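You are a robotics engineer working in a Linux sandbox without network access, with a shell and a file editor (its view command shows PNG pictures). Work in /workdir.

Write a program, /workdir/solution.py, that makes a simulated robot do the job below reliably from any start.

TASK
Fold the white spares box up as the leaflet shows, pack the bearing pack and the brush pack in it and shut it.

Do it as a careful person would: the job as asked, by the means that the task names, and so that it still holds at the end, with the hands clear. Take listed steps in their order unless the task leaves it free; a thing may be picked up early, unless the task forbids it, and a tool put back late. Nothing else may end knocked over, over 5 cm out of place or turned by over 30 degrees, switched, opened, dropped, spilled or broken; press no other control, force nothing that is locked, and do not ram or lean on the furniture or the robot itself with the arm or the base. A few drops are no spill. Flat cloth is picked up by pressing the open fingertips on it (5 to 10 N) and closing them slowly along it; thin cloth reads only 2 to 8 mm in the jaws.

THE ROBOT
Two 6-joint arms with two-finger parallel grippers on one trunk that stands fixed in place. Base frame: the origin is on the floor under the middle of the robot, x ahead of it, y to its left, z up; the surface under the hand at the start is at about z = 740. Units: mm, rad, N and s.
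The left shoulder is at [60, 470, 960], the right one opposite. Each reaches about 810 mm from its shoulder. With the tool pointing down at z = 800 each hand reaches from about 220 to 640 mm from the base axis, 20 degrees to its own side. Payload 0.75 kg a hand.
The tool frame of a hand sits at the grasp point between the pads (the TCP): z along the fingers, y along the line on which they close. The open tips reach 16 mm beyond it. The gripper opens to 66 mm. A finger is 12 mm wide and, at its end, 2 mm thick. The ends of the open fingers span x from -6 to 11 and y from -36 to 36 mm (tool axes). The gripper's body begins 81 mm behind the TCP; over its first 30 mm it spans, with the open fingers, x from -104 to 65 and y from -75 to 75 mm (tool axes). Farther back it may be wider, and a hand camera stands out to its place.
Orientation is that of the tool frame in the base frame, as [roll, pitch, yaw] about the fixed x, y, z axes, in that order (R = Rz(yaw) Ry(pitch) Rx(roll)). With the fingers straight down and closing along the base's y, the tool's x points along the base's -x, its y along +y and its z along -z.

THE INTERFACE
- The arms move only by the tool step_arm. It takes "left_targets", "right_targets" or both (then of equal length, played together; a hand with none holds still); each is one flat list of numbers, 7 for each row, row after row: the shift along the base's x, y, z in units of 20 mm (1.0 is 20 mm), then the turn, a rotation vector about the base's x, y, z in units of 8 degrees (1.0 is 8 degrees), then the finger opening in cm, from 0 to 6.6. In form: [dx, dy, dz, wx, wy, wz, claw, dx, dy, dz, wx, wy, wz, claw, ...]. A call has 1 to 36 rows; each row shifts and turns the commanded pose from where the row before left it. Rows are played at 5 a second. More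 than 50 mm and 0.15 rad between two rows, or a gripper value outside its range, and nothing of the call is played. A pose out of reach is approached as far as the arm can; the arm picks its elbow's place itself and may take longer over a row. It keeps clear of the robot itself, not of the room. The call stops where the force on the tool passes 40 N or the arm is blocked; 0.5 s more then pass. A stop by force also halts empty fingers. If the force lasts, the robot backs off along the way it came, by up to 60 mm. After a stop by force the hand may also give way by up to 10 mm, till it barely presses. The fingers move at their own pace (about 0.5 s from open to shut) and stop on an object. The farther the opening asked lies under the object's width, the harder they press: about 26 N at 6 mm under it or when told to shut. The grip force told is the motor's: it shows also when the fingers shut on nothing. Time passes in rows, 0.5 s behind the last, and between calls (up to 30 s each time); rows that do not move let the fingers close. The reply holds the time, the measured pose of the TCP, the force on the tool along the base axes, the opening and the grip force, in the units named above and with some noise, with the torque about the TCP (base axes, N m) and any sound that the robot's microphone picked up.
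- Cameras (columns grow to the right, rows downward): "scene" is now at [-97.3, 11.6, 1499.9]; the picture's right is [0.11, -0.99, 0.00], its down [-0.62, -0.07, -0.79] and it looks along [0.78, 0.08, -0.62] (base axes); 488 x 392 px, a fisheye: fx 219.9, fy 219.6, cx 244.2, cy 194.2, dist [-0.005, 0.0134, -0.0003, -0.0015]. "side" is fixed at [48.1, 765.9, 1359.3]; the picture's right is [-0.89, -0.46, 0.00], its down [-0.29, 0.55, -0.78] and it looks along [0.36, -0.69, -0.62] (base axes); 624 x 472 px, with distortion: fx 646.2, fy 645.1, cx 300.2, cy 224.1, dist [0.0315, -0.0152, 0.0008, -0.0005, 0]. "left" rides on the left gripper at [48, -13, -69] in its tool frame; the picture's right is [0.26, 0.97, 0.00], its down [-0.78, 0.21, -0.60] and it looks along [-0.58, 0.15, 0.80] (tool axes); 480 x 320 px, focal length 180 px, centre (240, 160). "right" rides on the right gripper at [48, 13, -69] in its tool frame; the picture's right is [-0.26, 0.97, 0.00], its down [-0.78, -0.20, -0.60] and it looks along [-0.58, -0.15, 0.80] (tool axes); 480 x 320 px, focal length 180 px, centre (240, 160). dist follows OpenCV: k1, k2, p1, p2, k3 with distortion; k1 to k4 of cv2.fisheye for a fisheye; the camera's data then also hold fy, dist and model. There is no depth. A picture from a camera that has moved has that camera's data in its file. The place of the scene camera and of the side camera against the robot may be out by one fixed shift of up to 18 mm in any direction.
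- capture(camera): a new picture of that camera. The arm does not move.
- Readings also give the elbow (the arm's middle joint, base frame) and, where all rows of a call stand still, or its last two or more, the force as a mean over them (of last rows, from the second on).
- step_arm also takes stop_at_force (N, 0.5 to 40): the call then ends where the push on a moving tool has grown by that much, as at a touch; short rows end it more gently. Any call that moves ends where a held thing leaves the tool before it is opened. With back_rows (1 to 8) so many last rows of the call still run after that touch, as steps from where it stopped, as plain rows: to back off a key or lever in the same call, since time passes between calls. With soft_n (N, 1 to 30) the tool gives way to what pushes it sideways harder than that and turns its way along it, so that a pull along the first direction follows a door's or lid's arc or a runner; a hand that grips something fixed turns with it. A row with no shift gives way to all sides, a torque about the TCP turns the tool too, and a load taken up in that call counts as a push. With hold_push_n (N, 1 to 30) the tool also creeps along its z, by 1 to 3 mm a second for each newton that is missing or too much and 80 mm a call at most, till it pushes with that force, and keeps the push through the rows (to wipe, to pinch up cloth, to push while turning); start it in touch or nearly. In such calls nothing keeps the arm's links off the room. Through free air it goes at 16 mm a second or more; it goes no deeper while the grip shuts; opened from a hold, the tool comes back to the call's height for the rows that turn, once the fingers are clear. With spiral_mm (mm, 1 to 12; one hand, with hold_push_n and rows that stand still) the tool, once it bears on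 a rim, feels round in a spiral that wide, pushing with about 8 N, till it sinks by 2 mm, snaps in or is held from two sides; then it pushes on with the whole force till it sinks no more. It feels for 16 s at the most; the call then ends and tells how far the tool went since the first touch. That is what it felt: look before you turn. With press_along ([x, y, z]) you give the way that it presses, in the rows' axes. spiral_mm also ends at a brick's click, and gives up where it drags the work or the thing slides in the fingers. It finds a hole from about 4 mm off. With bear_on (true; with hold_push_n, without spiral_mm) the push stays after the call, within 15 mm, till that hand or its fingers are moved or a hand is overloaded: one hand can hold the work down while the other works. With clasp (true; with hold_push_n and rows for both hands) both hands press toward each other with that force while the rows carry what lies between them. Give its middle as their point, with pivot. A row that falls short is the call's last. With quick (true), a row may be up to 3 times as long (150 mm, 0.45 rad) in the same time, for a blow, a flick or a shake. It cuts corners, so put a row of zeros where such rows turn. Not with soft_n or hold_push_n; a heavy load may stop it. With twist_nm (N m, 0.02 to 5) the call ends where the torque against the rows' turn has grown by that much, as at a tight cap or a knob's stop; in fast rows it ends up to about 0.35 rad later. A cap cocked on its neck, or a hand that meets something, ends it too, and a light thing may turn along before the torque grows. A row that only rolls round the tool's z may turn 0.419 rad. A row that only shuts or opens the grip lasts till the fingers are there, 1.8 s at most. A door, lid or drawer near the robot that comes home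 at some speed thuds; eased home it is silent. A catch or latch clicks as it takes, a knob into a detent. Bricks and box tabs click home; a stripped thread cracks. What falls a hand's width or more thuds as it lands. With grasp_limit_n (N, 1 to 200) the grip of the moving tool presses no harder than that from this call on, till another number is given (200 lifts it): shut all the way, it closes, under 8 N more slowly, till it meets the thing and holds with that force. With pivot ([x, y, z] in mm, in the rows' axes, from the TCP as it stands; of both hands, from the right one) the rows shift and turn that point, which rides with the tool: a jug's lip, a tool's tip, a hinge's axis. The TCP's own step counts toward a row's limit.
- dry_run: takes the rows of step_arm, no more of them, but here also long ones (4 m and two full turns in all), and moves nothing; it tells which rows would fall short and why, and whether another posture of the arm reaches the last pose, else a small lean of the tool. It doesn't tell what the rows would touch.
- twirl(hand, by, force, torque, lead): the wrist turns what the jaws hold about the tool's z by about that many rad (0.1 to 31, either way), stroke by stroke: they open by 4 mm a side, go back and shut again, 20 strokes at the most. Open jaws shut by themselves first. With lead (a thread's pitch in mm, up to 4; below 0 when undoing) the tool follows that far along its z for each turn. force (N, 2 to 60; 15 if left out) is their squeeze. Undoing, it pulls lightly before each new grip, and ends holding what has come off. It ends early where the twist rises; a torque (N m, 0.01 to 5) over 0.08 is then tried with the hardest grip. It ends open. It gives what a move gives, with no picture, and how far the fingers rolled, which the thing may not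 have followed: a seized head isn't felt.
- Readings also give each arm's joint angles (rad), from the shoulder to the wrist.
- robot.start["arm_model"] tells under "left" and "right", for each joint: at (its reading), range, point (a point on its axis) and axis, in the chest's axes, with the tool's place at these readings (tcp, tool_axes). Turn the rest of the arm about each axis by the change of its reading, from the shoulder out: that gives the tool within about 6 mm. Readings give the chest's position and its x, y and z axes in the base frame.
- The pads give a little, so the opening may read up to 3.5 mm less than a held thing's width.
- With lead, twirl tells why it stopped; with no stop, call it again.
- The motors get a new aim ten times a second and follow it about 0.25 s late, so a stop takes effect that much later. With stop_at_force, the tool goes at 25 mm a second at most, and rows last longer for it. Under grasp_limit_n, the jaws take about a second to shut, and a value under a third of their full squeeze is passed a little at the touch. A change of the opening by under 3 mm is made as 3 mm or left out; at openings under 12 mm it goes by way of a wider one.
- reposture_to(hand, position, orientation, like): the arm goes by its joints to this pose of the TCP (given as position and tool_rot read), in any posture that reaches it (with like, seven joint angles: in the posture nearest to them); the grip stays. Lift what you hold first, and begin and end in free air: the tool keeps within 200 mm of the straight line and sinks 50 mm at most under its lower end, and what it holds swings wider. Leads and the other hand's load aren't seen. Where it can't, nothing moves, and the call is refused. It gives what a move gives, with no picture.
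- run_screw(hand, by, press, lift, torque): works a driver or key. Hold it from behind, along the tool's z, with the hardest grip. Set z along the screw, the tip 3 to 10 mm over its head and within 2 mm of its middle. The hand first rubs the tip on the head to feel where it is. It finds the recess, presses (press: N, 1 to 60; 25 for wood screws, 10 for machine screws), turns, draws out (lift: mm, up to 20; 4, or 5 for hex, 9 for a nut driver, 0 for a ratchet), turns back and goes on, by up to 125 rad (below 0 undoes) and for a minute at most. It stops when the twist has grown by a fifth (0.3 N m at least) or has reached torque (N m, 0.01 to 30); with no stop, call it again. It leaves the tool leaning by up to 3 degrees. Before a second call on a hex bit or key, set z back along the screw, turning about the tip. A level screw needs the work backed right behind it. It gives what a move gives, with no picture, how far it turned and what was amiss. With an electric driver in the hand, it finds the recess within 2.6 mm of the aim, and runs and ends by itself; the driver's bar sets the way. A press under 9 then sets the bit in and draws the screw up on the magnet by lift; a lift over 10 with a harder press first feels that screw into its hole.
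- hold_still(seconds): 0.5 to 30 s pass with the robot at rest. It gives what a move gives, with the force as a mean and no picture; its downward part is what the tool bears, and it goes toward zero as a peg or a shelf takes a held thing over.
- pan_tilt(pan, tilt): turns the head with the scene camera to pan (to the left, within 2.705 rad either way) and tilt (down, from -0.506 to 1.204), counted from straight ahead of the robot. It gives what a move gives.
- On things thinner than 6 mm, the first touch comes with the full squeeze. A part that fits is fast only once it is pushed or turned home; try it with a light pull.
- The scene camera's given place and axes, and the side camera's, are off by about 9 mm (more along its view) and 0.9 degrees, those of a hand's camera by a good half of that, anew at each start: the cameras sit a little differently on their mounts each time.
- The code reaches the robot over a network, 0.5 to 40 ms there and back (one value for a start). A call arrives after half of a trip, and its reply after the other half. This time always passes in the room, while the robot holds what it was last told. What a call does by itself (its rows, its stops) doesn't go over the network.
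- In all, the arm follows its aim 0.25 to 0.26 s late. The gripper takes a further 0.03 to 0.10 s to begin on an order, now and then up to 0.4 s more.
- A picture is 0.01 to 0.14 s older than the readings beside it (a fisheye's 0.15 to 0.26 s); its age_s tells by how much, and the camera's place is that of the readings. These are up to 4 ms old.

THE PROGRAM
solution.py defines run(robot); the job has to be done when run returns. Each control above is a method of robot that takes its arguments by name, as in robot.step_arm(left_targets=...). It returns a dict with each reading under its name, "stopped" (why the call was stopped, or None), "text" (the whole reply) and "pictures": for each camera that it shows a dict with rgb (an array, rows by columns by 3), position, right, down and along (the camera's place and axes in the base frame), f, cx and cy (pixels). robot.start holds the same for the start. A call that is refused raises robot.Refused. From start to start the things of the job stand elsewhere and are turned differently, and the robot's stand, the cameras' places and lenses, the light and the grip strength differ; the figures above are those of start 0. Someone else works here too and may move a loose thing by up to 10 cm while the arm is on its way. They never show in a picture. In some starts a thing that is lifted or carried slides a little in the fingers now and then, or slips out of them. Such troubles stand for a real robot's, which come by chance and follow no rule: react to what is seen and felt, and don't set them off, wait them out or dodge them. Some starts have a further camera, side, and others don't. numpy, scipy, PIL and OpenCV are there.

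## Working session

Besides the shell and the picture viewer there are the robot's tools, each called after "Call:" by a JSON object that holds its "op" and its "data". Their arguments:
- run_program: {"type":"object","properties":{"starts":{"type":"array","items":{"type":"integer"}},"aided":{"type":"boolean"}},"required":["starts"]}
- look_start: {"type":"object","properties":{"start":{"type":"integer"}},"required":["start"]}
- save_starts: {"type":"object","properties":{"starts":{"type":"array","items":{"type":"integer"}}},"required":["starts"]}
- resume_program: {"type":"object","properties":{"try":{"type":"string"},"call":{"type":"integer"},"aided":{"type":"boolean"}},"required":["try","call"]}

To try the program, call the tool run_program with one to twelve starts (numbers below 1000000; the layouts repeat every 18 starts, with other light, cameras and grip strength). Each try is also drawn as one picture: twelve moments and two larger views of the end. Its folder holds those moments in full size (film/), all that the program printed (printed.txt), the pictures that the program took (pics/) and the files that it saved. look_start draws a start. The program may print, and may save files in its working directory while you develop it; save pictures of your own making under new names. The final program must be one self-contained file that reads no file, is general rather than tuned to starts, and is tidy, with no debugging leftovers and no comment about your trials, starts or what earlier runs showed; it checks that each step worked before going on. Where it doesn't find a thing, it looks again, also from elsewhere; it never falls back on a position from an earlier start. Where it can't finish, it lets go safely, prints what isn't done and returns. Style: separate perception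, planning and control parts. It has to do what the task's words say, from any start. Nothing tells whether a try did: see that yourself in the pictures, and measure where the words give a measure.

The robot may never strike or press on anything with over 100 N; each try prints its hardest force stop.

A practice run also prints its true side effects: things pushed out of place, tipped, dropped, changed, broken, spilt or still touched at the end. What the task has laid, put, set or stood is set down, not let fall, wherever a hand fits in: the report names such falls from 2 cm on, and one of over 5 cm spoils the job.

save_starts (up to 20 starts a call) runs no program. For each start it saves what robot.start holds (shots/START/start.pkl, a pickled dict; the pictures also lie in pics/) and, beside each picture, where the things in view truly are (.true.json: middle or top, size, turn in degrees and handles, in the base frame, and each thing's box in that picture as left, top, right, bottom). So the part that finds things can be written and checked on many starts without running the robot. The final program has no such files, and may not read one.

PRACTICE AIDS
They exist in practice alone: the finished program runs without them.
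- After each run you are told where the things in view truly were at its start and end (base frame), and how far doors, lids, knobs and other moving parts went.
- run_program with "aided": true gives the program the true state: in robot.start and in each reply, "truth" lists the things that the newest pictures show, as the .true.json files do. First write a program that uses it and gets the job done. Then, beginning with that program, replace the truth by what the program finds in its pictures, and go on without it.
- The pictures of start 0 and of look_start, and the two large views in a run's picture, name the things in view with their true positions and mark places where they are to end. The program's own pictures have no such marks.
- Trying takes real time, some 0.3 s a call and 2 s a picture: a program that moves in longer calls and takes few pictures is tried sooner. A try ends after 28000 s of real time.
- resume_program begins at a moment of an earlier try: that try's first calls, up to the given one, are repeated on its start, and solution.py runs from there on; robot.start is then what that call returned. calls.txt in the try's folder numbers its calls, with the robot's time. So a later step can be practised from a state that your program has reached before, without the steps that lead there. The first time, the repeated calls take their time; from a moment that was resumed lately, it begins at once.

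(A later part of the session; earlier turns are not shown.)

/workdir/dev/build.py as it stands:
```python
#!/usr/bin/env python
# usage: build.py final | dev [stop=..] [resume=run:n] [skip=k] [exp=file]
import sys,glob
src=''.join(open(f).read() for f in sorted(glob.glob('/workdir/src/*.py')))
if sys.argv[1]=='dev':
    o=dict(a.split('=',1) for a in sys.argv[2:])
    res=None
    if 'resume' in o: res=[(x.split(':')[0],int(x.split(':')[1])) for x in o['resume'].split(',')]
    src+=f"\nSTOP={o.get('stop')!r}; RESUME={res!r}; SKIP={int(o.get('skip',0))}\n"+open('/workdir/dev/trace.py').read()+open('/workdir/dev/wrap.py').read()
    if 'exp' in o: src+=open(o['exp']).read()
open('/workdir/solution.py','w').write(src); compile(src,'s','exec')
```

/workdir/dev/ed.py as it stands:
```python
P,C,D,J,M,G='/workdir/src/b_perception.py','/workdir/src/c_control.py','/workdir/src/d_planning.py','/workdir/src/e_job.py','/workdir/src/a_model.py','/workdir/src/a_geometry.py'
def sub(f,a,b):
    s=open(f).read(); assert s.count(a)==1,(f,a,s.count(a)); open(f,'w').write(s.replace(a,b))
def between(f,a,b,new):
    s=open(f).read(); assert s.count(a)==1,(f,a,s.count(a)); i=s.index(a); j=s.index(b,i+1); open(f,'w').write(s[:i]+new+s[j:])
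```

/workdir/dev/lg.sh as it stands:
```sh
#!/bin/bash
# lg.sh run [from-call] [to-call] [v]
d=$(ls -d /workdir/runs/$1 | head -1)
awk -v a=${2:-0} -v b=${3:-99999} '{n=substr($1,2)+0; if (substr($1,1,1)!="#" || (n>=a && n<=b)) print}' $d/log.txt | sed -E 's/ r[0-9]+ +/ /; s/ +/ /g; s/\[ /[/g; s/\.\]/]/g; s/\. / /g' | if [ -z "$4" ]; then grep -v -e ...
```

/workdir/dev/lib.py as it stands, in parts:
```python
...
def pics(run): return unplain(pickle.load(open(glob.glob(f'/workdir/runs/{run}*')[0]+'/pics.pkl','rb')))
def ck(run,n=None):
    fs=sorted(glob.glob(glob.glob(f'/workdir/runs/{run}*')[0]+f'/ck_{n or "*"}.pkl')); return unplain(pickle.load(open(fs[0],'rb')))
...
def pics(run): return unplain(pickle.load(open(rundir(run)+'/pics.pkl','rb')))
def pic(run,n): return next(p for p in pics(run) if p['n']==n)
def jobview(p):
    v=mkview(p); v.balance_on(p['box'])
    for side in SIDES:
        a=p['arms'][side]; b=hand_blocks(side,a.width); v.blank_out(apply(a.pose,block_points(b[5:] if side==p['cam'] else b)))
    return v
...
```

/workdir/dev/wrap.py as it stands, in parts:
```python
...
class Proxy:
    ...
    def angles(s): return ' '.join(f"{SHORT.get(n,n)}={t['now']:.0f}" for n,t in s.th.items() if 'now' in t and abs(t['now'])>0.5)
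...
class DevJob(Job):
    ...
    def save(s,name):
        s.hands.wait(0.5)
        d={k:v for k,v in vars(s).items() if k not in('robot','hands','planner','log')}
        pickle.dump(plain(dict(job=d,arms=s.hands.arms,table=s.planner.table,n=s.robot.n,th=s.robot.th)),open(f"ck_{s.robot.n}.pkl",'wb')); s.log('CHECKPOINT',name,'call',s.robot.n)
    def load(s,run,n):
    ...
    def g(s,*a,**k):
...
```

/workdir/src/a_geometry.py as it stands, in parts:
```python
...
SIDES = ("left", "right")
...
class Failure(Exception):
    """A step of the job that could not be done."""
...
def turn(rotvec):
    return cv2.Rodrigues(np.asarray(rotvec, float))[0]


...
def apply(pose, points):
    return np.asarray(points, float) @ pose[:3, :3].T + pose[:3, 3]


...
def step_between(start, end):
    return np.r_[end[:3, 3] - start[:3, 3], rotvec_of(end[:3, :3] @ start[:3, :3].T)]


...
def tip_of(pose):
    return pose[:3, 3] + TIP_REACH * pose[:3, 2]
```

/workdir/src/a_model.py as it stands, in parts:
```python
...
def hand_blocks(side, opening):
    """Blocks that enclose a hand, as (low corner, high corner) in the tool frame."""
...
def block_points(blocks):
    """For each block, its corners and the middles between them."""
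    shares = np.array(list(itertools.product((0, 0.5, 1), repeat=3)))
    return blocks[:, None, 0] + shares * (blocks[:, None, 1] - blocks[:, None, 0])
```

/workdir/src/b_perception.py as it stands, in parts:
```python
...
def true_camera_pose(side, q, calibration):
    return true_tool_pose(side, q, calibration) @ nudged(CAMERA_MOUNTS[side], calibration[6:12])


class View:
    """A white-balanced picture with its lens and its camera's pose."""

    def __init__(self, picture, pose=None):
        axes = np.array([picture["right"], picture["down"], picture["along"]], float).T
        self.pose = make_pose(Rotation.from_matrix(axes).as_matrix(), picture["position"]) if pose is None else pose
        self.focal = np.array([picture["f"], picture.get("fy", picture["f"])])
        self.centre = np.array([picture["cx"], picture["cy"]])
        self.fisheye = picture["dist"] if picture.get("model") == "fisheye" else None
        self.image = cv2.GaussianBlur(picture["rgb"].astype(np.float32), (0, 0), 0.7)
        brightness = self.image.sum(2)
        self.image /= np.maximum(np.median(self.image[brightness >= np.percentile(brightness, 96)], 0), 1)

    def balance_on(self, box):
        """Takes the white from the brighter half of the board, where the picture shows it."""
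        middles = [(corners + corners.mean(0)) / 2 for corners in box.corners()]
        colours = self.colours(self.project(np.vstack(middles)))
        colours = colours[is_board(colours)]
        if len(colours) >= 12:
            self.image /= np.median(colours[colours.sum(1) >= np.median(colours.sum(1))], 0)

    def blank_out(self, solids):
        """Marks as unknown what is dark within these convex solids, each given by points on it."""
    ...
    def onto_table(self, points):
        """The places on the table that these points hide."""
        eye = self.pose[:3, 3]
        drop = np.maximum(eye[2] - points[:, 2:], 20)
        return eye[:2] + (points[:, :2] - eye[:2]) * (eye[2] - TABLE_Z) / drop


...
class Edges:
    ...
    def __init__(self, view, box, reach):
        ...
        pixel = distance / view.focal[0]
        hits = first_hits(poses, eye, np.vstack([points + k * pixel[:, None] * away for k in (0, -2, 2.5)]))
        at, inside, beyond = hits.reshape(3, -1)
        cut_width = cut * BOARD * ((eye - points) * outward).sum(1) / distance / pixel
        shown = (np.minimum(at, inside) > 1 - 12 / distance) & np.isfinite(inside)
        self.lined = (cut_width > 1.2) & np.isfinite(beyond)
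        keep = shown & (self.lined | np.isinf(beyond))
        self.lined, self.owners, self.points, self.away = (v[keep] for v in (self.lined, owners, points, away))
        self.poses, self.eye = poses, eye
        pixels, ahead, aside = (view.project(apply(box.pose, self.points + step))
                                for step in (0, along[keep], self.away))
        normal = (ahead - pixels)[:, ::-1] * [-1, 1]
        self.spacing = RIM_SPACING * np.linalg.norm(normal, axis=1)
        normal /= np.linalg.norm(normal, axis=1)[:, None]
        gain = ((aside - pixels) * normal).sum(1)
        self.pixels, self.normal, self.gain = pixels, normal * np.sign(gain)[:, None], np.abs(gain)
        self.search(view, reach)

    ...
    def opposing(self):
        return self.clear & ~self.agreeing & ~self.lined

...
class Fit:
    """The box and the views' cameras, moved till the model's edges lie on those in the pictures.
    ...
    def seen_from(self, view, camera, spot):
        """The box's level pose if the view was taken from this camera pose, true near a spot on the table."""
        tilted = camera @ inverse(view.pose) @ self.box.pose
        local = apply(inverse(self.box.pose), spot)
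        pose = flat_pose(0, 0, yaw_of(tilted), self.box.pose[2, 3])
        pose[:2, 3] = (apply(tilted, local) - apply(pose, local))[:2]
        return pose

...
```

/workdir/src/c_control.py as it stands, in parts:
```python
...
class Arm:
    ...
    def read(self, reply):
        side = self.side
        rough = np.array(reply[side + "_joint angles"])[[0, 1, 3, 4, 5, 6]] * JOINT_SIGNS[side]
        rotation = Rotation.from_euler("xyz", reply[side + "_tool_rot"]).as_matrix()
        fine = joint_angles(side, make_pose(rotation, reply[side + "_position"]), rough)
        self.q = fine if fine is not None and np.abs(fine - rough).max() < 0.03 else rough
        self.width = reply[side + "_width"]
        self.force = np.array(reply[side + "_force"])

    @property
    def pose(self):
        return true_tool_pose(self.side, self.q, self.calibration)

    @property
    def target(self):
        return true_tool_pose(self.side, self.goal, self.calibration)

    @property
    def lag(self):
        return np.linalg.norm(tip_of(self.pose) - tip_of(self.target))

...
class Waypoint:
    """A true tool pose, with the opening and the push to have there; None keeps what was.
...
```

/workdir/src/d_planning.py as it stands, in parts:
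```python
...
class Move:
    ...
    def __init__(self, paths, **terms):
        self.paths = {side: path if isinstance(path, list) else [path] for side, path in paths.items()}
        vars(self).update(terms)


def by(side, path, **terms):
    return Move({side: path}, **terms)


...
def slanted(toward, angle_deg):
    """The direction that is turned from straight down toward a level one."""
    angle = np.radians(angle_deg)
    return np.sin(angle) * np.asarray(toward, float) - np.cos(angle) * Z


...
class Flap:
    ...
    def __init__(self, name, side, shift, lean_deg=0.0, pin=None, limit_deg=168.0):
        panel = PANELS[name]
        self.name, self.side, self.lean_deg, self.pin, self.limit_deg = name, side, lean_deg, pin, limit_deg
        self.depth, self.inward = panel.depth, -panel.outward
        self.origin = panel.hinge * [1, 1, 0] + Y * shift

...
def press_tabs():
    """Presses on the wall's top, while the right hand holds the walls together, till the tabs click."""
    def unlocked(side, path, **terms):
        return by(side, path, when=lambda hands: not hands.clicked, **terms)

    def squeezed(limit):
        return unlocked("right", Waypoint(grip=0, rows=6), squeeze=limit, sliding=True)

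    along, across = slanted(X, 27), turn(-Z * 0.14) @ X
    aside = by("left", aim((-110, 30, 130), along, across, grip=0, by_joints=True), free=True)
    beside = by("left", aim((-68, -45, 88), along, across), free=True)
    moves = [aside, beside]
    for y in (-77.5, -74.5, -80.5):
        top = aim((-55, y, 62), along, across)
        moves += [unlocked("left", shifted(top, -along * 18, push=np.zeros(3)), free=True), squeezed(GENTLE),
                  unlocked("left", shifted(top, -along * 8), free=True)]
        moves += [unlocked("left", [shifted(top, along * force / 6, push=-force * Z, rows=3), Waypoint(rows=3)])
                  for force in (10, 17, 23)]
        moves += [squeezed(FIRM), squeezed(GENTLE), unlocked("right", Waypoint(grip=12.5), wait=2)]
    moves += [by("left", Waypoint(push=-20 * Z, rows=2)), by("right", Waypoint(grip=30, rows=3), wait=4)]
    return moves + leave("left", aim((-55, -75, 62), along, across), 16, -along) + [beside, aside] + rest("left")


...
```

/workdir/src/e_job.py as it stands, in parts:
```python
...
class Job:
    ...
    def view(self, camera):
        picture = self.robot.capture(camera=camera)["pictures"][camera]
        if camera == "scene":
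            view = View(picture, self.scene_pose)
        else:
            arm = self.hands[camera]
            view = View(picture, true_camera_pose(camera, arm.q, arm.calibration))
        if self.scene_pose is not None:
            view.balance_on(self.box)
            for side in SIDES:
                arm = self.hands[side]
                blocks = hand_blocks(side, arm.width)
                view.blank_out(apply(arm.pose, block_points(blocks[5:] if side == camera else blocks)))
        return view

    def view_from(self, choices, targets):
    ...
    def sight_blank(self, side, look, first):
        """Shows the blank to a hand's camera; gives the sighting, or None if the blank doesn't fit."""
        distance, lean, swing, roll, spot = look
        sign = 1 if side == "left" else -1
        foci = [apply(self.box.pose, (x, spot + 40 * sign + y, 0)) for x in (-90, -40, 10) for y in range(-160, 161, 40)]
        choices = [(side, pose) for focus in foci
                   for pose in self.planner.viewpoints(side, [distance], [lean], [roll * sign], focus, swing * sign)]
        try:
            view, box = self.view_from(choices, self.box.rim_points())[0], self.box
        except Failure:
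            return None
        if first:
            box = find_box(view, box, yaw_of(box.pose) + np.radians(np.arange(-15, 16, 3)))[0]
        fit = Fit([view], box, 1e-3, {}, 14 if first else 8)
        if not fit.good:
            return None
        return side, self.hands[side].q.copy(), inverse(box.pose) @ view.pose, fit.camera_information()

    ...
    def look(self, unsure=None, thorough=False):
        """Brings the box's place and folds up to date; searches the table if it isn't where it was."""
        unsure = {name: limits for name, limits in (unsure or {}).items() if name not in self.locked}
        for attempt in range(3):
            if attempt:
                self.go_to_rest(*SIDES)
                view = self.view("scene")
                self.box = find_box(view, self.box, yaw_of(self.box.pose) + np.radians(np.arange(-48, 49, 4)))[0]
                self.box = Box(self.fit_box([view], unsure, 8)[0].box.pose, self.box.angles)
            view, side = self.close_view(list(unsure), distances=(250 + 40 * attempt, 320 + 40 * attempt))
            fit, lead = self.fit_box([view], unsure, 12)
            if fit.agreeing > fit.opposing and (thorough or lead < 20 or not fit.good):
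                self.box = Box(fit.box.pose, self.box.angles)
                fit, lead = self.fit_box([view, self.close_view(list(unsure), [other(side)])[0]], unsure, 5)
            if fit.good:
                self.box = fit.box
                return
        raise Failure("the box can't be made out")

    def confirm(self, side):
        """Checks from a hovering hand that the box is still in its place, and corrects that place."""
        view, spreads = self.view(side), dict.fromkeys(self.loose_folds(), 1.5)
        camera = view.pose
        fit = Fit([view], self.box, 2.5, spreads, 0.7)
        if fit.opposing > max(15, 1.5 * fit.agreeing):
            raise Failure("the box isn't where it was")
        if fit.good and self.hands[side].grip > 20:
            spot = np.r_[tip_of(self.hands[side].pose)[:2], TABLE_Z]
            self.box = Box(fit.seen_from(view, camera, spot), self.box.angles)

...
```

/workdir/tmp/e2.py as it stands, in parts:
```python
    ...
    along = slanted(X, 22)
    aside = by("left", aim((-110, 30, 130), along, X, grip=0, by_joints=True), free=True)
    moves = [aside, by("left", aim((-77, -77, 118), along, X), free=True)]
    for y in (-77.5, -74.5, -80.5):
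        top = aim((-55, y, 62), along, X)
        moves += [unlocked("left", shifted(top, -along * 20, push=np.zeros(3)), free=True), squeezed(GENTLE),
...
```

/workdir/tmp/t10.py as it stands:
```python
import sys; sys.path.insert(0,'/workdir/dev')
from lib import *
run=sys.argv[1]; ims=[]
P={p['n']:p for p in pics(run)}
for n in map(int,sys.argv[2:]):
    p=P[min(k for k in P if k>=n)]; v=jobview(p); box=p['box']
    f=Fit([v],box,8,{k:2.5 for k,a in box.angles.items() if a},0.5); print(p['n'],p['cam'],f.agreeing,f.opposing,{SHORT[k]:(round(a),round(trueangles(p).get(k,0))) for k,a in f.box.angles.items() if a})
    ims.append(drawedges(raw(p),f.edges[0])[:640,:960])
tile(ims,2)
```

View /workdir/tmp/m.png

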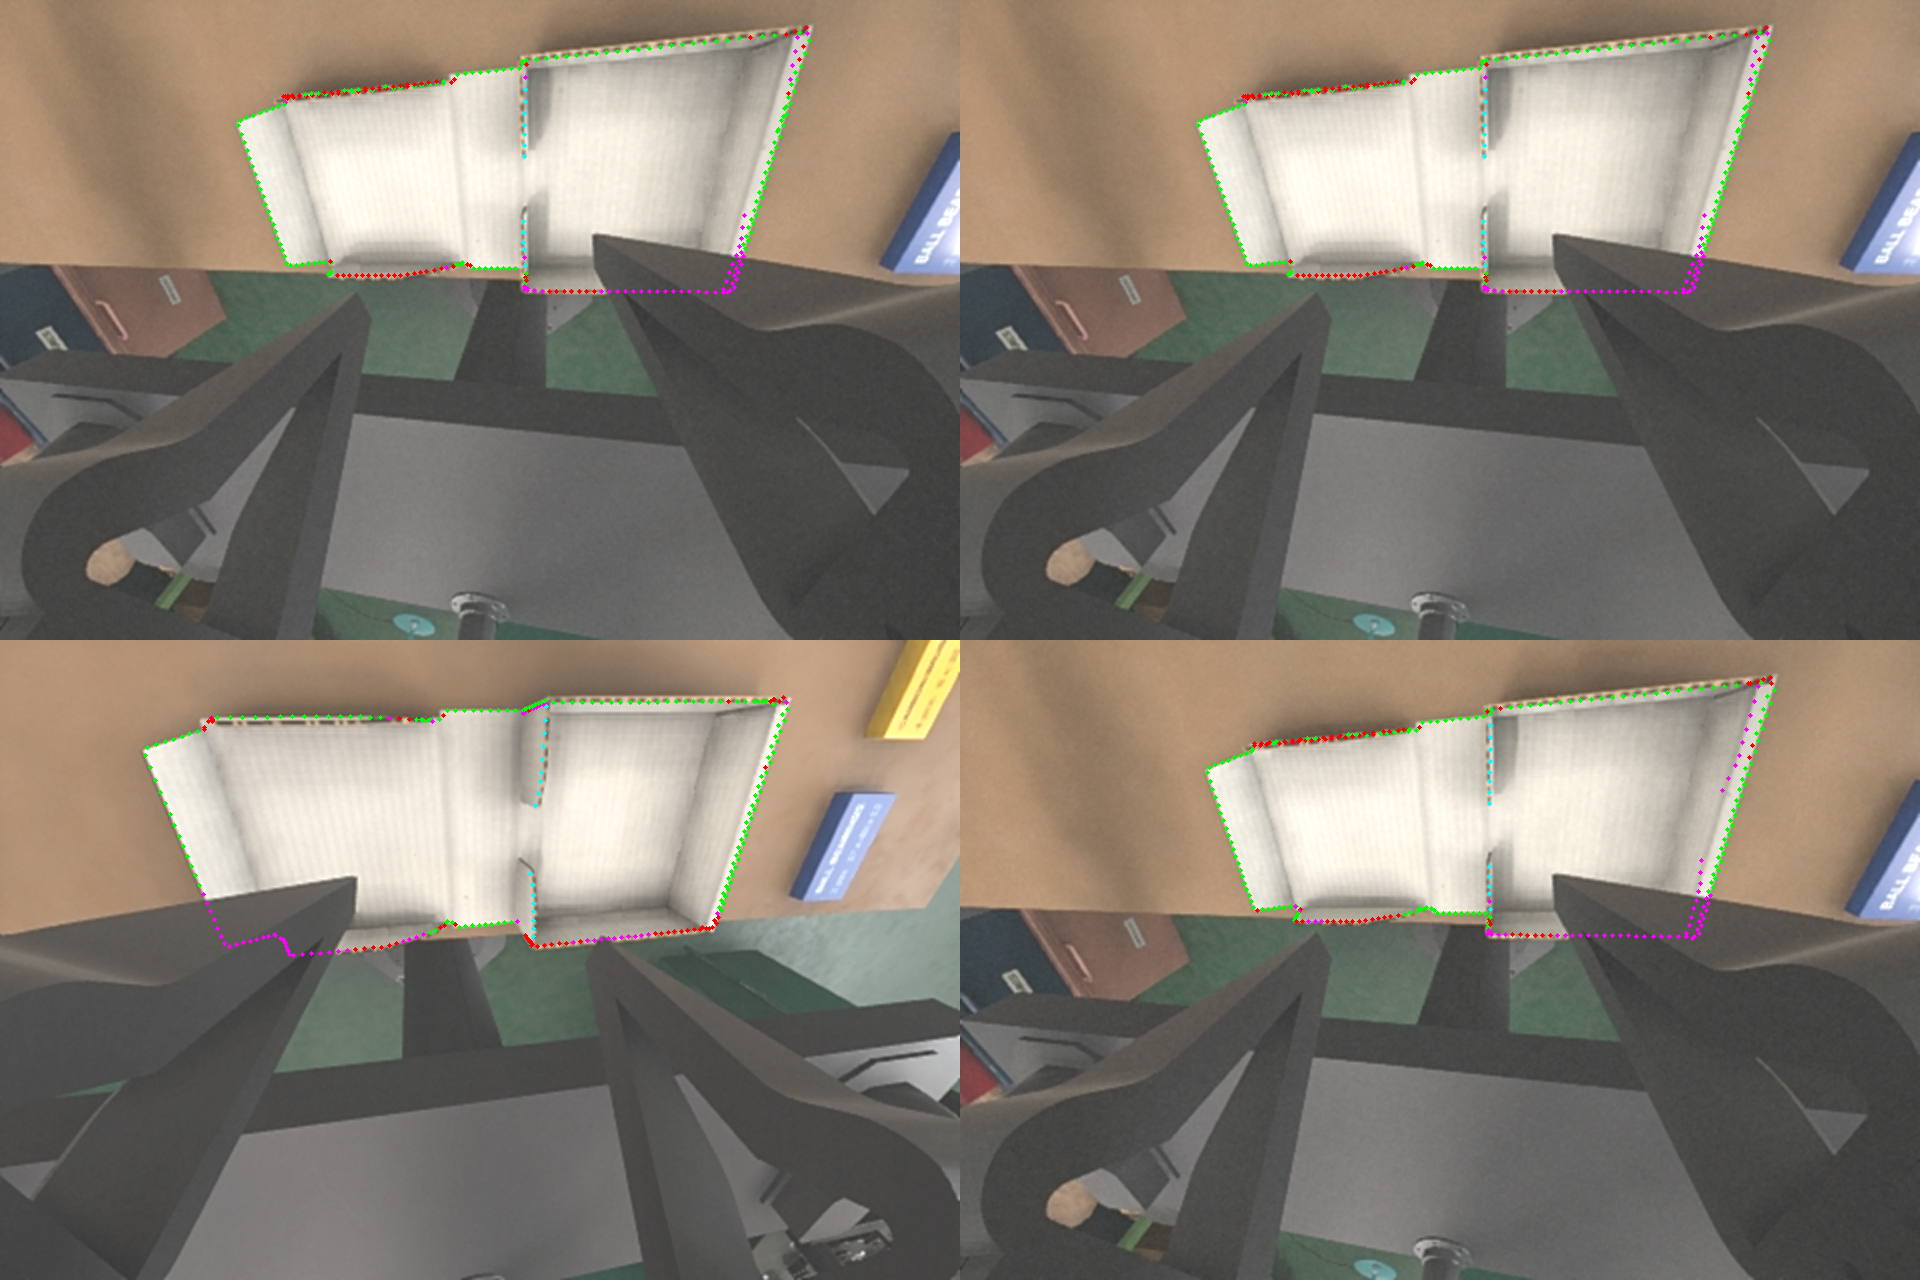

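```bash
cd /workdir && cat > tmp/e4.py <<'E'
import sys; sys.path.insert(0,'/workdir/dev')
from ed import *
sub(P,'''    def __init__(self, picture, pose=None):
''','''    def __init__(self, picture, pose=None, table_edge=-np.inf):
        self.table_edge = table_edge
''')
sub(P,'''    """A white-balanced picture with its lens and its camera's pose."""''','''    """A white-balanced picture with its lens, its camera's pose and the x of the table's front edge."""''')
sub(P,'''        self.poses, self.eye = poses, eye
''','''        self.poses, self.eye = poses, eye
        facing = np.abs(((eye - points) * face).sum(1) / distance)[keep]
        self.telling = (facing > 0.12) & (view.onto_table(apply(box.pose, self.points))[:, 0] > view.table_edge)
''')
sub(P,"return self.clear & ~self.agreeing & ~self.lined","return self.clear & self.telling & ~self.agreeing & ~self.lined")
sub(J,'''        if camera == "scene":
            view = View(picture, self.scene_pose)
        else:
            arm = self.hands[camera]
            view = View(picture, true_camera_pose(camera, arm.q, arm.calibration))
        if self.scene_pose is not None:
            view.balance_on(self.box)
            for side in SIDES:
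                arm = self.hands[side]
                blocks = hand_blocks(side, arm.width)
                view.blank_out(apply(arm.pose, block_points(blocks[5:] if side == camera else blocks)))
        return view
''','''        pose = self.scene_pose
        if camera != "scene":
            pose = true_camera_pose(camera, self.hands[camera].q, self.hands[camera].calibration)
        if self.planner.table is None:
            return View(picture, pose)
        view = View(picture, pose, self.planner.table.near)
        view.balance_on(self.box)
        for side in SIDES:
            blocks = hand_blocks(side, self.hands[side].width)
            view.blank_out(apply(self.hands[side].pose, block_points(blocks[5:] if side == camera else blocks)))
        return view
''')
sub(P,'''    @property
    def good(self):
        return self.agreeing >= 30 and self.opposing < 0.4 * self.agreeing
''','''    def good(self, doubt=0.4):
        """Whether enough edges agree, and at most this share of that number is missing."""
        return self.agreeing >= 30 and self.opposing < doubt * self.agreeing
''')
s=open(J).read()
s=s.replace('''            if fit.good:
                self.box = fit.box''','''            if fit.good(0.4 + 0.15 * attempt):
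                self.box = fit.box''').replace("fit.good:","fit.good():").replace("fit.good)","fit.good())").replace("fit.good and","fit.good() and")
open(J,'w').write(s)
sub(D,"along, across = slanted(X, 27), turn(-Z * 0.14) @ X","along = slanted(turn(-Z * 0.26) @ X, 28)")
s=open(D).read(); s=s.replace("along, across, grip=0, by_joints","along, X, grip=0, by_joints").replace("88), along, across)","88), along, X)").replace("62), along, across)","62), along, X)")
s=s.replace('by("left", Waypoint(push=-20 * Z, rows=2)), by("right", Waypoint(grip=30, rows=3), wait=4)]','by("left", Waypoint(push=-17 * Z, rows=2)), by("right", Waypoint(grip=30, rows=3)),\n              by("left", Waypoint(push=-22 * Z, rows=2), wait=4)]')
open(D,'w').write(s)
E
python tmp/e4.py; grep -n "fit.good" src/*.py; sed -i 's/^def jobview(p):/def jobview(p,near=-1e9):/; s/v=mkview(p); v.balance_on/v=mkview(p); v.table_edge=near; v.balance_on/' dev/lib.py; sed -i 's/v=jobview(p)/v=jobview(p,292)/' tmp/t10.py; python tmp/t10.py 050_start53 556 564 569 575 | cut -c1-30; sed -n '/^def press_tabs/,/^def close_front/p' src/d_planning.py; bash dev/lg.sh 050_start25 | grep -e FAIL -e '!!' -e CHECKPOINT| cut -c1-110 | sed -E 's/CHECKPOINT/CK/; s/ call [0-9]+//' | tr '\n' ';'; echo; for s in 34 37 49 39; do bash dev/lg.sh 050_start$s | grep -e FAIL -e '!!' | cut -c1-110| tr '\n' ';'; echo; done
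```

```text
src/e_job.py:142:        if not fit.good():
src/e_job.py:219:            if fit.agreeing > fit.opposing and (thorough or lead < 20 or not fit.good()):
src/e_job.py:222:            if fit.good(0.4 + 0.15 * attempt):
src/e_job.py:234:        if fit.good() and self.hands[side].grip > 20:
558 right 136 39 {'F': (89, 90
564 left 140 10 {'F': (87, 90)
569 right 137 40 {'F': (87, 90
575 left 141 17 {'F': (87, 90)
def press_tabs():
    """Presses on the wall's top, while the right hand holds the walls together, till the tabs click."""
    def unlocked(side, path, **terms):
        return by(side, path, when=lambda hands: not hands.clicked, **terms)

    def squeezed(limit):
        return unlocked("right", Waypoint(grip=0, rows=6), squeeze=limit, sliding=True)

    along = slanted(turn(-Z * 0.26) @ X, 28)
    aside = by("left", aim((-110, 30, 130), along, X, grip=0, by_joints=True), free=True)
    beside = by("left", aim((-68, -45, 88), along, X), free=True)
    moves = [aside, beside]
    for y in (-77.5, -74.5, -80.5):
        top = aim((-55, y, 62), along, X)
        moves += [unlocked("left", shifted(top, -along * 18, push=np.zeros(3)), free=True), squeezed(GENTLE),
                  unlocked("left", shifted(top, -along * 8), free=True)]
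        moves += [unlocked("left", [shifted(top, along * force / 6, push=-force * Z, rows=3), Waypoint(rows=3)])
                  for force in (10, 17, 23)]
        moves += [squeezed(FIRM), squeezed(GENTLE), unlocked("right", Waypoint(grip=12.5), wait=2)]
    moves += [by("left", Waypoint(push=-17 * Z, rows=2)), by("right", Waypoint(grip=30, rows=3)),
              by("left", Waypoint(push=-22 * Z, rows=2), wait=4)]
    return moves + leave("left", aim((-55, -75, 62), along, X), 16, -along) + [beside, aside] + rest("left")


def close_front(now):
#38 t65 CK clear_packs;#69 t98 CK fold left side 86 10;#105 t162 CK fold right side 86 10;#106 t163 CK clear_packs;#155 t257 CK clear_packs;#183 t304 CK fold_ear left front ear 89;#206 t356 CK fold_ear right front ear 89;#232 t423 CK fold_ear left back ear 92;#256 t484 CK fold_ear right back ear 92;#257 t485 CK clear_packs;#291 t556 CK fold_front;#292 t557 CK clear_packs;#407 t792 !! heard: click, click;#418 t810 CK fold lid flap 69 7;#434 t844 CK clear_packs;#466 t909 CK fold left lid wing 93 4;#503 t981 CK fold right lid wing 93 4;#540 t1059 CK fold_back_wall;#541 t1060 CK clear_packs;#589 t1187 CK pack bearing pack;#612 t1232 CK pack brush pack;#636 t1287 CK shut;
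#336 t662 FAIL in confirm right : the box isn't where it was;#441 t866 !! heard: click, click;
#358 t665 !! heard: click, click;#474 t884 FAIL in confirm left : the box isn't where it was;#474 t884 FAIL in work : the box isn't where it was;#627 t1256 !! stopped in row 7 (right hand): the held thing left the tool; the commanded pose is now the measu;#627 t1256 FAIL in carry_pack bearing pack 75.0 : a move was stopped;
#361 t678 !! heard: click, click;
#343 t649 !! heard: click, click;
```

```bash
cd /workdir && f() { bash dev/lg.sh $1 $2 $3 $4 | grep -v " fit " | grep '^#' | sed -E 's/ (LB|RB|LF|RF|R|L|B|D|LW|RW)=[-0-9/]+//g; s/cpu[0-9.]+//; s/ t[0-9]+//; s/TOUCH/T/' | cut -c1-110; }; f 050_start25 322 392 v | grep -v free | head -52; echo; f 050_start34 325 345 | head; grep -a "^#33[5-6]" runs/050_start34/log.txt | cut -c1-100; grep -a "^#474" runs/050_start37/log.txt | cut -c1-100; f 050_start37 466 480
```

```text
#324 T r tip[44.4 -66.5 70.5] lag[2.4 0.6 6 ] F[-2 -2 -1] w56.0 | I=42 T=7 F=90 
#325 T r tip[44.6 -64.7 47.5] lag[2.6 -1.9 1 ] F[-4 -4 4] w49.6 | I=95 T=13 F=88 
#326 T r tip[41.7 -70.3 26.8] lag[-0.3 -2 -4.9] F[-3 -2 8] w38.0 | I=131 T=19 F=90 
#327 T r tip[38.6 -72 18.9] lag[-3.4 0.6 -7.2] F[-4 -2 4] w30.2 | I=128 T=32 F=90 
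#328 T r tip[37 -73 22.8] lag[-5 4 -5.2] F[6 11 -2] w25.8 | I=127 T=32 F=90 
#329 T r tip[36.7 -72.7 24.5] lag[-5.3 4.3 -3.5] F[4 10 -0] w19.7 | I=127 T=34 F=90 
#330 T r tip[36.8 -75.1 25.3] lag[-5.2 3.1 -0.7] F[-2 1 -3] w14.8 | I=126 T=43 F=90 
#331 T r tip[37.5 -75.6 26 ] lag[-4.5 2.6 -0 ] F[0 2 -4] w12.2 | I=124 T=48 F=90 
#332 T l tip[-82.6 23.8 27.5] lag[0.1 -0.8 -0.5] F[0 2 1] w29.9 | I=123 T=52 F=90 
#337 T r tip[42.1 -78.3 28 ] lag[0.1 -0.1 2 ] F[3 3 -1] w8.7 | I=120 T=59 F=90 
#339 T l tip[-57.4 -81 63.9] lag[-3.2 -3.5 3.4] F[-5 8 16] w0.0 | I=119 T=60 F=90 
#340 T l tip[-56.9 -82.7 63.6] lag[-3.2 -5.2 4.2] F[-8 11 23] w0.0 | I=118 T=61 F=90 
#341 T l tip[-56.6 -83 63.4] lag[-3.4 -5.5 4.9] F[-8 12 29] w0.0 | I=118 T=61 F=90 
#342 T r tip[43.5 -80.4 28.7] lag[1.5 -2.2 2.7] F[-0 -1 -7] w8.4 | I=118 T=62 F=90 
#343 T r tip[44.1 -80.6 28.9] lag[2.1 -2.4 2.9] F[1 -1 -8] w8.4 | I=118 T=62 F=90 
#344 T r tip[43.7 -80.1 29.1] lag[1.7 -1.9 3.1] F[1 1 -1] w12.2 | I=110 T=69 F=90 
#347 T r tip[43 -78.9 30.5] lag[1 -0.7 4.5] F[2 2 -1] w8.4 | I=117 T=63 F=90 
#349 T l tip[-56.6 -77.3 63 ] lag[-2.4 -2.8 2.4] F[-3 -2 18] w0.0 | I=116 T=63 F=90 
#350 T l tip[-56.4 -78.3 62.7] lag[-2.7 -3.8 3.2] F[-3 -1 26] w0.0 | I=115 T=64 F=90 
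#351 T l tip[-56.2 -78.6 62.4] lag[-2.9 -4.1 3.8] F[-4 -0 33] w0.0 | I=114 T=66 F=90 
#352 T r tip[44.3 -80.1 30.5] lag[2.3 -1.9 4.5] F[1 1 -1] w8.4 | I=113 T=67 F=90 
#353 T r tip[44.4 -80.3 30.5] lag[2.4 -2.1 4.5] F[2 1 -1] w8.4 | I=112 T=68 F=90 
#354 T r tip[44.2 -79.5 30.5] lag[2.2 -1.3 4.5] F[4 4 -2] w12.5 | I=109 T=70 F=90 
#357 T r tip[43.9 -78.7 31.4] lag[1.9 -0.5 5.4] F[1 1 -0] w8.4 | I=116 T=64 F=90 
#359 T l tip[-58.3 -82.7 62.6] lag[-4 -2.2 2.1] F[-7 9 16] w0.0 | I=115 T=64 F=90 
#360 T l tip[-57.8 -83.5 62.5] lag[-4.1 -3 3 ] F[-6 3 23] w0.0 | I=115 T=65 F=90 
#361 T l tip[-57.7 -84.6 62 ] lag[-4.4 -4.1 3.4] F[-5 -1 32] w0.0 | I=114 T=66 F=90 
#362 T r tip[46.1 -81.1 31.3] lag[4.1 -2.9 5.3] F[2 0 0] w8.4 | I=112 T=68 F=90 
#363 T r tip[46.3 -81.2 31.3] lag[4.3 -3 5.3] F[3 0 0] w8.4 | I=111 T=69 F=90 
#364 T r tip[44.8 -79.8 31.4] lag[2.8 -1.6 5.4] F[1 1 -1] w12.5 | I=109 T=70 F=90 
#366 T l tip[-56.3 -84 61.7] lag[-3 -3.5 3.1] F[-8 10 24] w0.0 | I=108 T=70 F=90 
#367 T r tip[44.8 -79.3 32.4] lag[2.8 -1.1 6.4] F[2 2 -1] w30.4 | I=108 T=70 F=90 
#375 >> look  (394.8,14.0,740.2,-0.4) err [-0.4 2.6 0.2 0.1] F=54/52 T=0/39 I=108/74
#381 >> look  (394.5,14.3,740.2,-0.3) err [-0.7 2.9 0.2 0.2] F=53/52 T=0/39 I=112/74
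#381 -- work 
#383 >> confirm left  (394.5,14.3,740.2,-0.3) err [-0.7 2.9 0.2 0.2] F=53/52 T=0/39 I=112/74
#386 T l tip[-82.1 25.1 28.9] lag[-0.6 0.1 0.9] F[-4 4 2] w2.0 | I=74 T=39 F=52 
#387 T l tip[-81.7 24.9 28.4] lag[-0.2 -0.1 0.4] F[-4 5 16] w2.0 | I=74 T=39 F=52 
#390 T r tip[41.9 -67.8 51.6] lag[-0.1 -2.8 0.2] F[-6 -7 1] w47.3 | I=72 T=38 F=78 
#391 T r tip[41.4 -64.5 46.8] lag[-0.6 -1.6 0.2] F[5 5 0] w50.5 | I=73 T=39 F=79 
#392 T r tip[38.3 -77 15.3] lag[-3.7 -8.7 -16.4] F[-4 -6 2] w36.5 | I=108 T=54 F=89 

#329 >> look  (408.9,-58.6,739.6,1.6) err [-0.9 3.2 -0.4 0.2] I=25/25
#330 CHECKPOINT fold_ear right back ear 92 call 330
#331 CHECKPOINT clear_packs call 331
#334 -- shift_box 
#336 FAIL in confirm right : the box isn't where it was
#336 -- let_go 
#343 >> look  (407.3,-60.8,739.6,1.7) err [-2.5 1 -0.4 0.3] I=24/25
#344 CHECKPOINT clear_packs call 344
#335 t662 r718      free  r tip[-83.9   4.5 107. ] lag[ 0.   4.5 -3. ] F[-1. -2.  0.] w39.2 |  
#336 t662 r719       fit 8 45
#336 t662 r719   FAIL in confirm right : the box isn't where it was
#336 t662 r719 -- let_go 
#474 t884 r941       fit 16 36
#474 t884 r941   FAIL in confirm left : the box isn't where it was
#474 t884 r941   FAIL in work  : the box isn't where it was
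#474 t884 r941 -- let_go 
#466 >> look  (405.5,-132.4,739.9,0.6) err [1.7 -3.6 -0.1 0.6] F=90/90 T=87/84 I=92/95 K=68/69
#468 >> confirm right  (405.5,-132.4,739.9,0.6) err [1.7 -3.6 -0.1 0.6] F=90/90 T=87/84 I=92/95 K=68/69
#474 FAIL in confirm left : the box isn't where it was
#474 FAIL in work : the box isn't where it was
#474 -- let_go 
```

```bash
cd /workdir && cat > tmp/t11.py <<'E'
import sys,glob,os; sys.path.insert(0,'/workdir/dev')
from lib import *
# confirm statistics with narrow and wide fits
rows=[]
for d in sorted(glob.glob('runs/050_*'))+sorted(glob.glob('runs/049_start[13]*')):
    run=os.path.basename(d); near=ck(run)['table'].near
    for p in pics(run):
        if not p['tag'].startswith('confirm'): continue
        sp={k:1.5 for k,a in p['box'].angles.items() if a}
        v=jobview(p,near); f=Fit([v],p['box'],2.5,sp,0.7)
        bad=f.opposing>max(15,1.5*f.agreeing)
        if bad or f.opposing>max(12,0.8*f.agreeing):
            v=jobview(p,near); cam=v.pose; g=Fit([v],p['box'],6,sp,0.7)
            spot=np.r_[tip_of(p['arms'][p['cam']].pose)[:2],740]
            print(run,p['n'],p['cam'],'BAD' if bad else '',f.agreeing,f.opposing,'wide',g.agreeing,g.opposing,(step_between(p['box'].pose,g.seen_from(v,cam,spot))*[1,1,1,57,57,57])[[0,1,5]])
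        rows.append(bad)
print(len(rows),sum(rows))
E
python tmp/t11.py
```

```text
050_start18 442 left  54 46 wide 55 44 [3.5 1.8 0.1]
050_start25 505 left  43 40 wide 43 41 [-0.5  0.6 -0.2]
050_start26 432 left  48 43 wide 49 43 [-0.1 -0.5 -0.5]
050_start27 454 left  47 44 wide 47 43 [ 1.  -0.1  0. ]
050_start34 336 right BAD 8 45 wide 51 13 [-9.7 -2.9  0.3]
050_start37 515 left  43 39 wide 42 38 [ 0.5 -0.8 -0.2]
050_start49 461 left  43 47 wide 44 46 [ 3.   0.3 -0.9]
050_start49 483 left  53 44 wide 53 44 [ 2.3 -4.4 -0.4]
049_start19 546 left  39 40 wide 39 41 [-0.5  0.4  0.1]
049_start32 435 left  48 43 wide 46 40 [ 1.4 -4.3 -0.3]
553 1
```

```bash
cd /workdir && cat > tmp/e5.py <<'E'
import sys; sys.path.insert(0,'/workdir/dev')
from ed import *
between(J,'''        camera = view.pose
        fit = Fit([view], self.box, 2.5''','''        if fit.good() and self.hands''','''        camera = view.pose
        for place_spread in (2.5, 6):
            view.pose = camera
            fit = Fit([view], self.box, place_spread, spreads, 0.7)
            if fit.good() or place_spread < 6 and fit.opposing <= max(15, 1.5 * fit.agreeing):
                break
        else:
            raise Failure("the box isn't where it was")
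''')
E
python tmp/e5.py && sed -n '/    def confirm/,/    def locate_pack/p' src/e_job.py && python dev/build.py dev
```

```text
    def confirm(self, side):
        """Checks from a hovering hand that the box is still in its place, and corrects that place."""
        view, spreads = self.view(side), dict.fromkeys(self.loose_folds(), 1.5)
        camera = view.pose
        for place_spread in (2.5, 6):
            view.pose = camera
            fit = Fit([view], self.box, place_spread, spreads, 0.7)
            if fit.good() or place_spread < 6 and fit.opposing <= max(15, 1.5 * fit.agreeing):
                break
        else:
            raise Failure("the box isn't where it was")
        if fit.good() and self.hands[side].grip > 20:
            spot = np.r_[tip_of(self.hands[side].pose)[:2], TABLE_Z]
            self.box = Box(fit.seen_from(view, camera, spot), self.box.angles)

    def locate_pack(self, name):
```

Call:
{"op": "run_program", "data": {"starts": [53,26,27,25,40,41,42,46,48,55], "aided": true}}

```text
start 53: the program ran to its end; ended at 1573 s after 777 calls; force stops 1, the hardest at 48 N; side effects: none; picture: runs/051_start53/film.png
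truly, at the start (base frame, mm): white spares box middle [420.0, 94.0, 741.0], turned -4.0 degrees; bearing pack middle [381.0, -154.0, 748.0], turned -23.0 degrees; white spares box inside top [420.0, 96.0, 743.0], turned -4.0 degrees; brush pack middle [567.0, -208.0, 748.0], turned -25.0 degrees; white spares box left side middle [311.0, 101.0, 741.0], turned to -0.0 degrees (shut 90.0, open 0.0); white spares box left back ear middle [318.0, 208.0, 741.0], turned to 0.0 degrees (shut 90.0, open 0.0); white spares box left front ear middle [305.0, -6.0, 741.0], turned to -0.0 degrees (shut 90.0, open 0.0); white spares box back wall middle [427.0, 203.0, 741.0], turned to -0.0 degrees (shut 90.0, open 0.0); white spares box front wall middle [413.0, -15.0, 741.0], turned to -0.0 degrees (shut 90.0, open 0.0); white spares box inner wall middle [409.0, -76.0, 741.0], turned to -0.0 degrees (shut 90.0, open 0.0); white spares box wall top middle [411.0, -46.0, 741.0], turned to -0.0 degrees (shut 90.0, open 0.0); white spares box right side middle [529.0, 88.0, 741.0], turned to -0.0 degrees (shut 90.0, open 0.0); white spares box left lid wing middle [335.0, 316.0, 741.0], turned to 0.0 degrees (shut 90.0, open 0.0); white spares box right back ear middle [535.0, 195.0, 741.0], turned to 0.0 degrees (shut 90.0, open 0.0); white spares box lid middle [433.0, 307.0, 741.0], turned to 0.0 degrees (shut 90.0, open 0.0); white spares box right front ear middle [522.0, -20.0, 741.0], turned to -0.0 degrees (shut 90.0, open 0.0)
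truly, at the end (base frame, mm): white spares box middle [387.0, -26.0, 741.0], turned 1.0 degrees; bearing pack middle [389.0, -48.0, 751.0], turned 3.0 degrees; white spares box inside top [387.0, -24.0, 743.0], turned 1.0 degrees; brush pack middle [383.0, 9.0, 751.0], turned 1.0 degrees; white spares box wall top middle [388.0, -104.0, 797.0], turned to 88.9 degrees (shut 90.0, open 0.0); white spares box left front ear middle [336.0, -105.0, 769.0], turned to 89.6 degrees (shut 90.0, open 0.0); white spares box front wall middle [388.0, -108.0, 769.0], turned to 89.5 degrees (shut 90.0, open 0.0); white spares box inner wall middle [388.0, -100.0, 769.0], turned to 90.3 degrees (shut 90.0, open 0.0); white spares box lid flap middle [388.0, -96.0, 771.0], turned to 86.6 degrees (shut 90.0, open 0.0); white spares box right front ear middle [440.0, -104.0, 769.0], turned to 89.6 degrees (shut 90.0, open 0.0); white spares box left back ear middle [334.0, 52.0, 769.0], turned to 90.0 degrees (shut 90.0, open 0.0); white spares box back wall middle [386.0, 57.0, 769.0], turned to 87.8 degrees (shut 90.0, open 0.0); white spares box left side middle [306.0, -27.0, 769.0], turned to 89.8 degrees (shut 90.0, open 0.0); white spares box left lid wing middle [312.0, -22.0, 774.0], turned to 95.4 degrees (shut 90.0, open 0.0); white spares box right back ear middle [439.0, 53.0, 769.0], turned to 90.1 degrees (shut 90.0, open 0.0); white spares box lid middle [387.0, -19.0, 795.0], turned to 93.2 degrees (shut 90.0, open 0.0)
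truly, parts that move: white spares box left side turns from 90 (shut) to 0 (open) degrees: -0 at the start, -0 to 145.7 on the way, 89.8 at the end; white spares box left back ear turns from 90 (shut) to 0 (open) degrees: 0 at the start, -26 to 152.8 on the way, 90 at the end; white spares box left front ear turns from 90 (shut) to 0 (open) degrees: -0 at the start, -26.1 to 149.3 on the way, 89.6 at the end; white spares box back wall turns from 90 (shut) to 0 (open) degrees: -0 at the start, -1.7 to 90.5 on the way, 87.8 at the end; white spares box front wall turns from 90 (shut) to 0 (open) degrees: -0 at the start, -0.2 to 90.5 on the way, 89.5 at the end; white spares box inner wall turns from 90 (shut) to 0 (open) degrees: -0 at the start, -0 to 133.2 on the way, 90.3 at the end; white spares box wall top turns from 90 (shut) to 0 (open) degrees: -0 at the start, -0 to 91.1 on the way, 88.9 at the end; white spares box right side turns from 90 (shut) to 0 (open) degrees: -0 at the start, -0 to 146.2 on the way, 89.7 at the end

start 26: the program ran to its end; ended at 1191 s after 575 calls; force stops 0; side effects: none; picture: runs/051_start26/film.png
truly, at the start (base frame, mm): white spares box middle [402.0, 132.0, 741.0], turned -1.0 degrees; bearing pack middle [306.0, -244.0, 748.0], turned -44.0 degrees; white spares box inside top [402.0, 133.0, 743.0], turned -1.0 degrees; brush pack middle [502.0, -156.0, 748.0], turned 35.0 degrees; white spares box inner wall middle [398.0, -39.0, 741.0], turned to -0.0 degrees (shut 90.0, open 0.0); white spares box left front ear middle [290.0, 27.0, 741.0], turned to -0.0 degrees (shut 90.0, open 0.0); white spares box wall top middle [399.0, -8.0, 741.0], turned to -0.0 degrees (shut 90.0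, open 0.0); white spares box left side middle [293.0, 134.0, 741.0], turned to -0.0 degrees (shut 90.0, open 0.0); white spares box front wall middle [399.0, 23.0, 741.0], turned to -0.0 degrees (shut 90.0, open 0.0); white spares box left back ear middle [296.0, 242.0, 741.0], turned to 0.0 degrees (shut 90.0, open 0.0); white spares box right front ear middle [508.0, 22.0, 741.0], turned to -0.0 degrees (shut 90.0, open 0.0); white spares box back wall middle [405.0, 241.0, 741.0], turned to -0.0 degrees (shut 90.0, open 0.0); white spares box right side middle [511.0, 129.0, 741.0], turned to -0.0 degrees (shut 90.0, open 0.0); white spares box right back ear middle [514.0, 237.0, 741.0], turned to 0.0 degrees (shut 90.0, open 0.0); white spares box left lid wing middle [309.0, 351.0, 741.0], turned to 0.0 degrees (shut 90.0, open 0.0); white spares box lid middle [407.0, 345.0, 741.0], turned to 0.0 degrees (shut 90.0, open 0.0)
truly, at the end (base frame, mm): white spares box middle [384.0, -38.0, 741.0], turned 0.0 degrees; bearing pack middle [384.0, -58.0, 751.0], turned 2.0 degrees; white spares box inside top [384.0, -36.0, 743.0], turned 0.0 degrees; brush pack middle [384.0, -1.0, 751.0], turned 0.0 degrees; white spares box wall top middle [384.0, -117.0, 796.0], turned to 91.8 degrees (shut 90.0, open 0.0); white spares box left front ear middle [332.0, -117.0, 769.0], turned to 89.6 degrees (shut 90.0, open 0.0); white spares box front wall middle [384.0, -120.0, 769.0], turned to 89.5 degrees (shut 90.0, open 0.0); white spares box inner wall middle [384.0, -113.0, 769.0], turned to 87.4 degrees (shut 90.0, open 0.0); white spares box lid flap middle [384.0, -108.0, 767.0], turned to 85.6 degrees (shut 90.0, open 0.0); white spares box right front ear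 middle [437.0, -116.0, 769.0], turned to 89.6 degrees (shut 90.0, open 0.0); white spares box left back ear middle [331.0, 40.0, 769.0], turned to 89.5 degrees (shut 90.0, open 0.0); white spares box back wall middle [384.0, 44.0, 769.0], turned to 88.2 degrees (shut 90.0, open 0.0); white spares box left side middle [302.0, -38.0, 769.0], turned to 89.7 degrees (shut 90.0, open 0.0); white spares box left lid wing middle [309.0, -34.0, 772.0], turned to 95.9 degrees (shut 90.0, open 0.0); white spares box lid middle [384.0, -31.0, 793.0], turned to 94.2 degrees (shut 90.0, open 0.0); white spares box right back ear middle [436.0, 40.0, 769.0], turned to 89.8 degrees (shut 90.0, open 0.0)
truly, parts that move: white spares box inner wall turns from 90 (shut) to 0 (open) degrees: -0 at the start, -0 to 130.9 on the way, 87.4 at the end; white spares box left front ear turns from 90 (shut) to 0 (open) degrees: -0 at the start, -18 to 149.2 on the way, 89.6 at the end; white spares box wall top turns from 90 (shut) to 0 (open) degrees: -0 at the start, -0 to 93.8 on the way, 91.8 at the end; white spares box left side turns from 90 (shut) to 0 (open) degrees: -0 at the start, -0 to 142.8 on the way, 89.7 at the end; white spares box front wall turns from 90 (shut) to 0 (open) degrees: -0 at the start, -0.2 to 90.5 on the way, 89.5 at the end; white spares box left back ear turns from 90 (shut) to 0 (open) degrees: 0 at the start, -18 to 150.5 on the way, 89.5 at the end; white spares box right front ear turns from 90 (shut) to 0 (open) degrees: -0 at the start, -16.7 to 148.8 on the way, 89.6 at the end; white spares box back wall turns from 90 (shut) to 0 (open) degrees: -0 at the start, -1.7 to 90.5 on the way, 88.2 at the end

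start 27: the program ran to its end; ended at 1371 s after 691 calls; force stops 0; side effects: none; picture: runs/051_start27/film.png
truly, at the start (base frame, mm): white spares box middle [375.0, 45.0, 741.0], turned -5.0 degrees; bearing pack middle [303.0, -211.0, 748.0], turned 33.0 degrees; white spares box inside top [375.0, 47.0, 743.0], turned -5.0 degrees; brush pack middle [505.0, -218.0, 748.0], turned 4.0 degrees; white spares box left side middle [267.0, 56.0, 741.0], turned to -0.0 degrees (shut 90.0, open 0.0); white spares box left front ear middle [256.0, -51.0, 741.0], turned to -0.0 degrees (shut 90.0, open 0.0); white spares box left back ear middle [277.0, 163.0, 741.0], turned to 0.0 degrees (shut 90.0, open 0.0); white spares box front wall middle [365.0, -63.0, 741.0], turned to -0.0 degrees (shut 90.0, open 0.0); white spares box inner wall middle [359.0, -124.0, 741.0], turned to -0.0 degrees (shut 90.0, open 0.0); white spares box back wall middle [386.0, 154.0, 741.0], turned to -0.0 degrees (shut 90.0, open 0.0); white spares box wall top middle [362.0, -94.0, 741.0], turned to -0.0 degrees (shut 90.0, open 0.0); white spares box right side middle [484.0, 35.0, 741.0], turned to -0.0 degrees (shut 90.0, open 0.0); white spares box right front ear middle [473.0, -72.0, 741.0], turned to -0.0 degrees (shut 90.0, open 0.0); white spares box left lid wing middle [298.0, 270.0, 741.0], turned to 0.0 degrees (shut 90.0, open 0.0); white spares box right back ear middle [494.0, 142.0, 741.0], turned to 0.0 degrees (shut 90.0, open 0.0); white spares box lid middle [396.0, 258.0, 741.0], turned to 0.0 degrees (shut 90.0, open 0.0)
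truly, at the end (base frame, mm): white spares box middle [386.0, -26.0, 741.0], turned 1.0 degrees; bearing pack middle [385.0, -47.0, 751.0], turned 2.0 degrees; white spares box inside top [386.0, -24.0, 743.0], turned 1.0 degrees; brush pack middle [384.0, 10.0, 751.0], turned 1.0 degrees; white spares box wall top middle [387.0, -105.0, 797.0], turned to 88.5 degrees (shut 90.0, open 0.0); white spares box left front ear middle [335.0, -105.0, 769.0], turned to 89.6 degrees (shut 90.0, open 0.0); white spares box front wall middle [387.0, -108.0, 769.0], turned to 89.5 degrees (shut 90.0, open 0.0); white spares box inner wall middle [387.0, -101.0, 770.0], turned to 90.7 degrees (shut 90.0, open 0.0); white spares box lid flap middle [387.0, -96.0, 767.0], turned to 85.2 degrees (shut 90.0, open 0.0); white spares box right front ear middle [439.0, -104.0, 769.0], turned to 89.6 degrees (shut 90.0, open 0.0); white spares box left back ear middle [333.0, 52.0, 769.0], turned to 89.5 degrees (shut 90.0, open 0.0); white spares box back wall middle [385.0, 57.0, 769.0], turned to 87.9 degrees (shut 90.0, open 0.0); white spares box left side middle [305.0, -27.0, 769.0], turned to 89.7 degrees (shut 90.0, open 0.0); white spares box right back ear middle [438.0, 53.0, 769.0], turned to 89.6 degrees (shut 90.0, open 0.0); white spares box lid middle [386.0, -19.0, 793.0], turned to 94.6 degrees (shut 90.0, open 0.0); white spares box left lid wing middle [311.0, -22.0, 772.0], turned to 94.7 degrees (shut 90.0, open 0.0)
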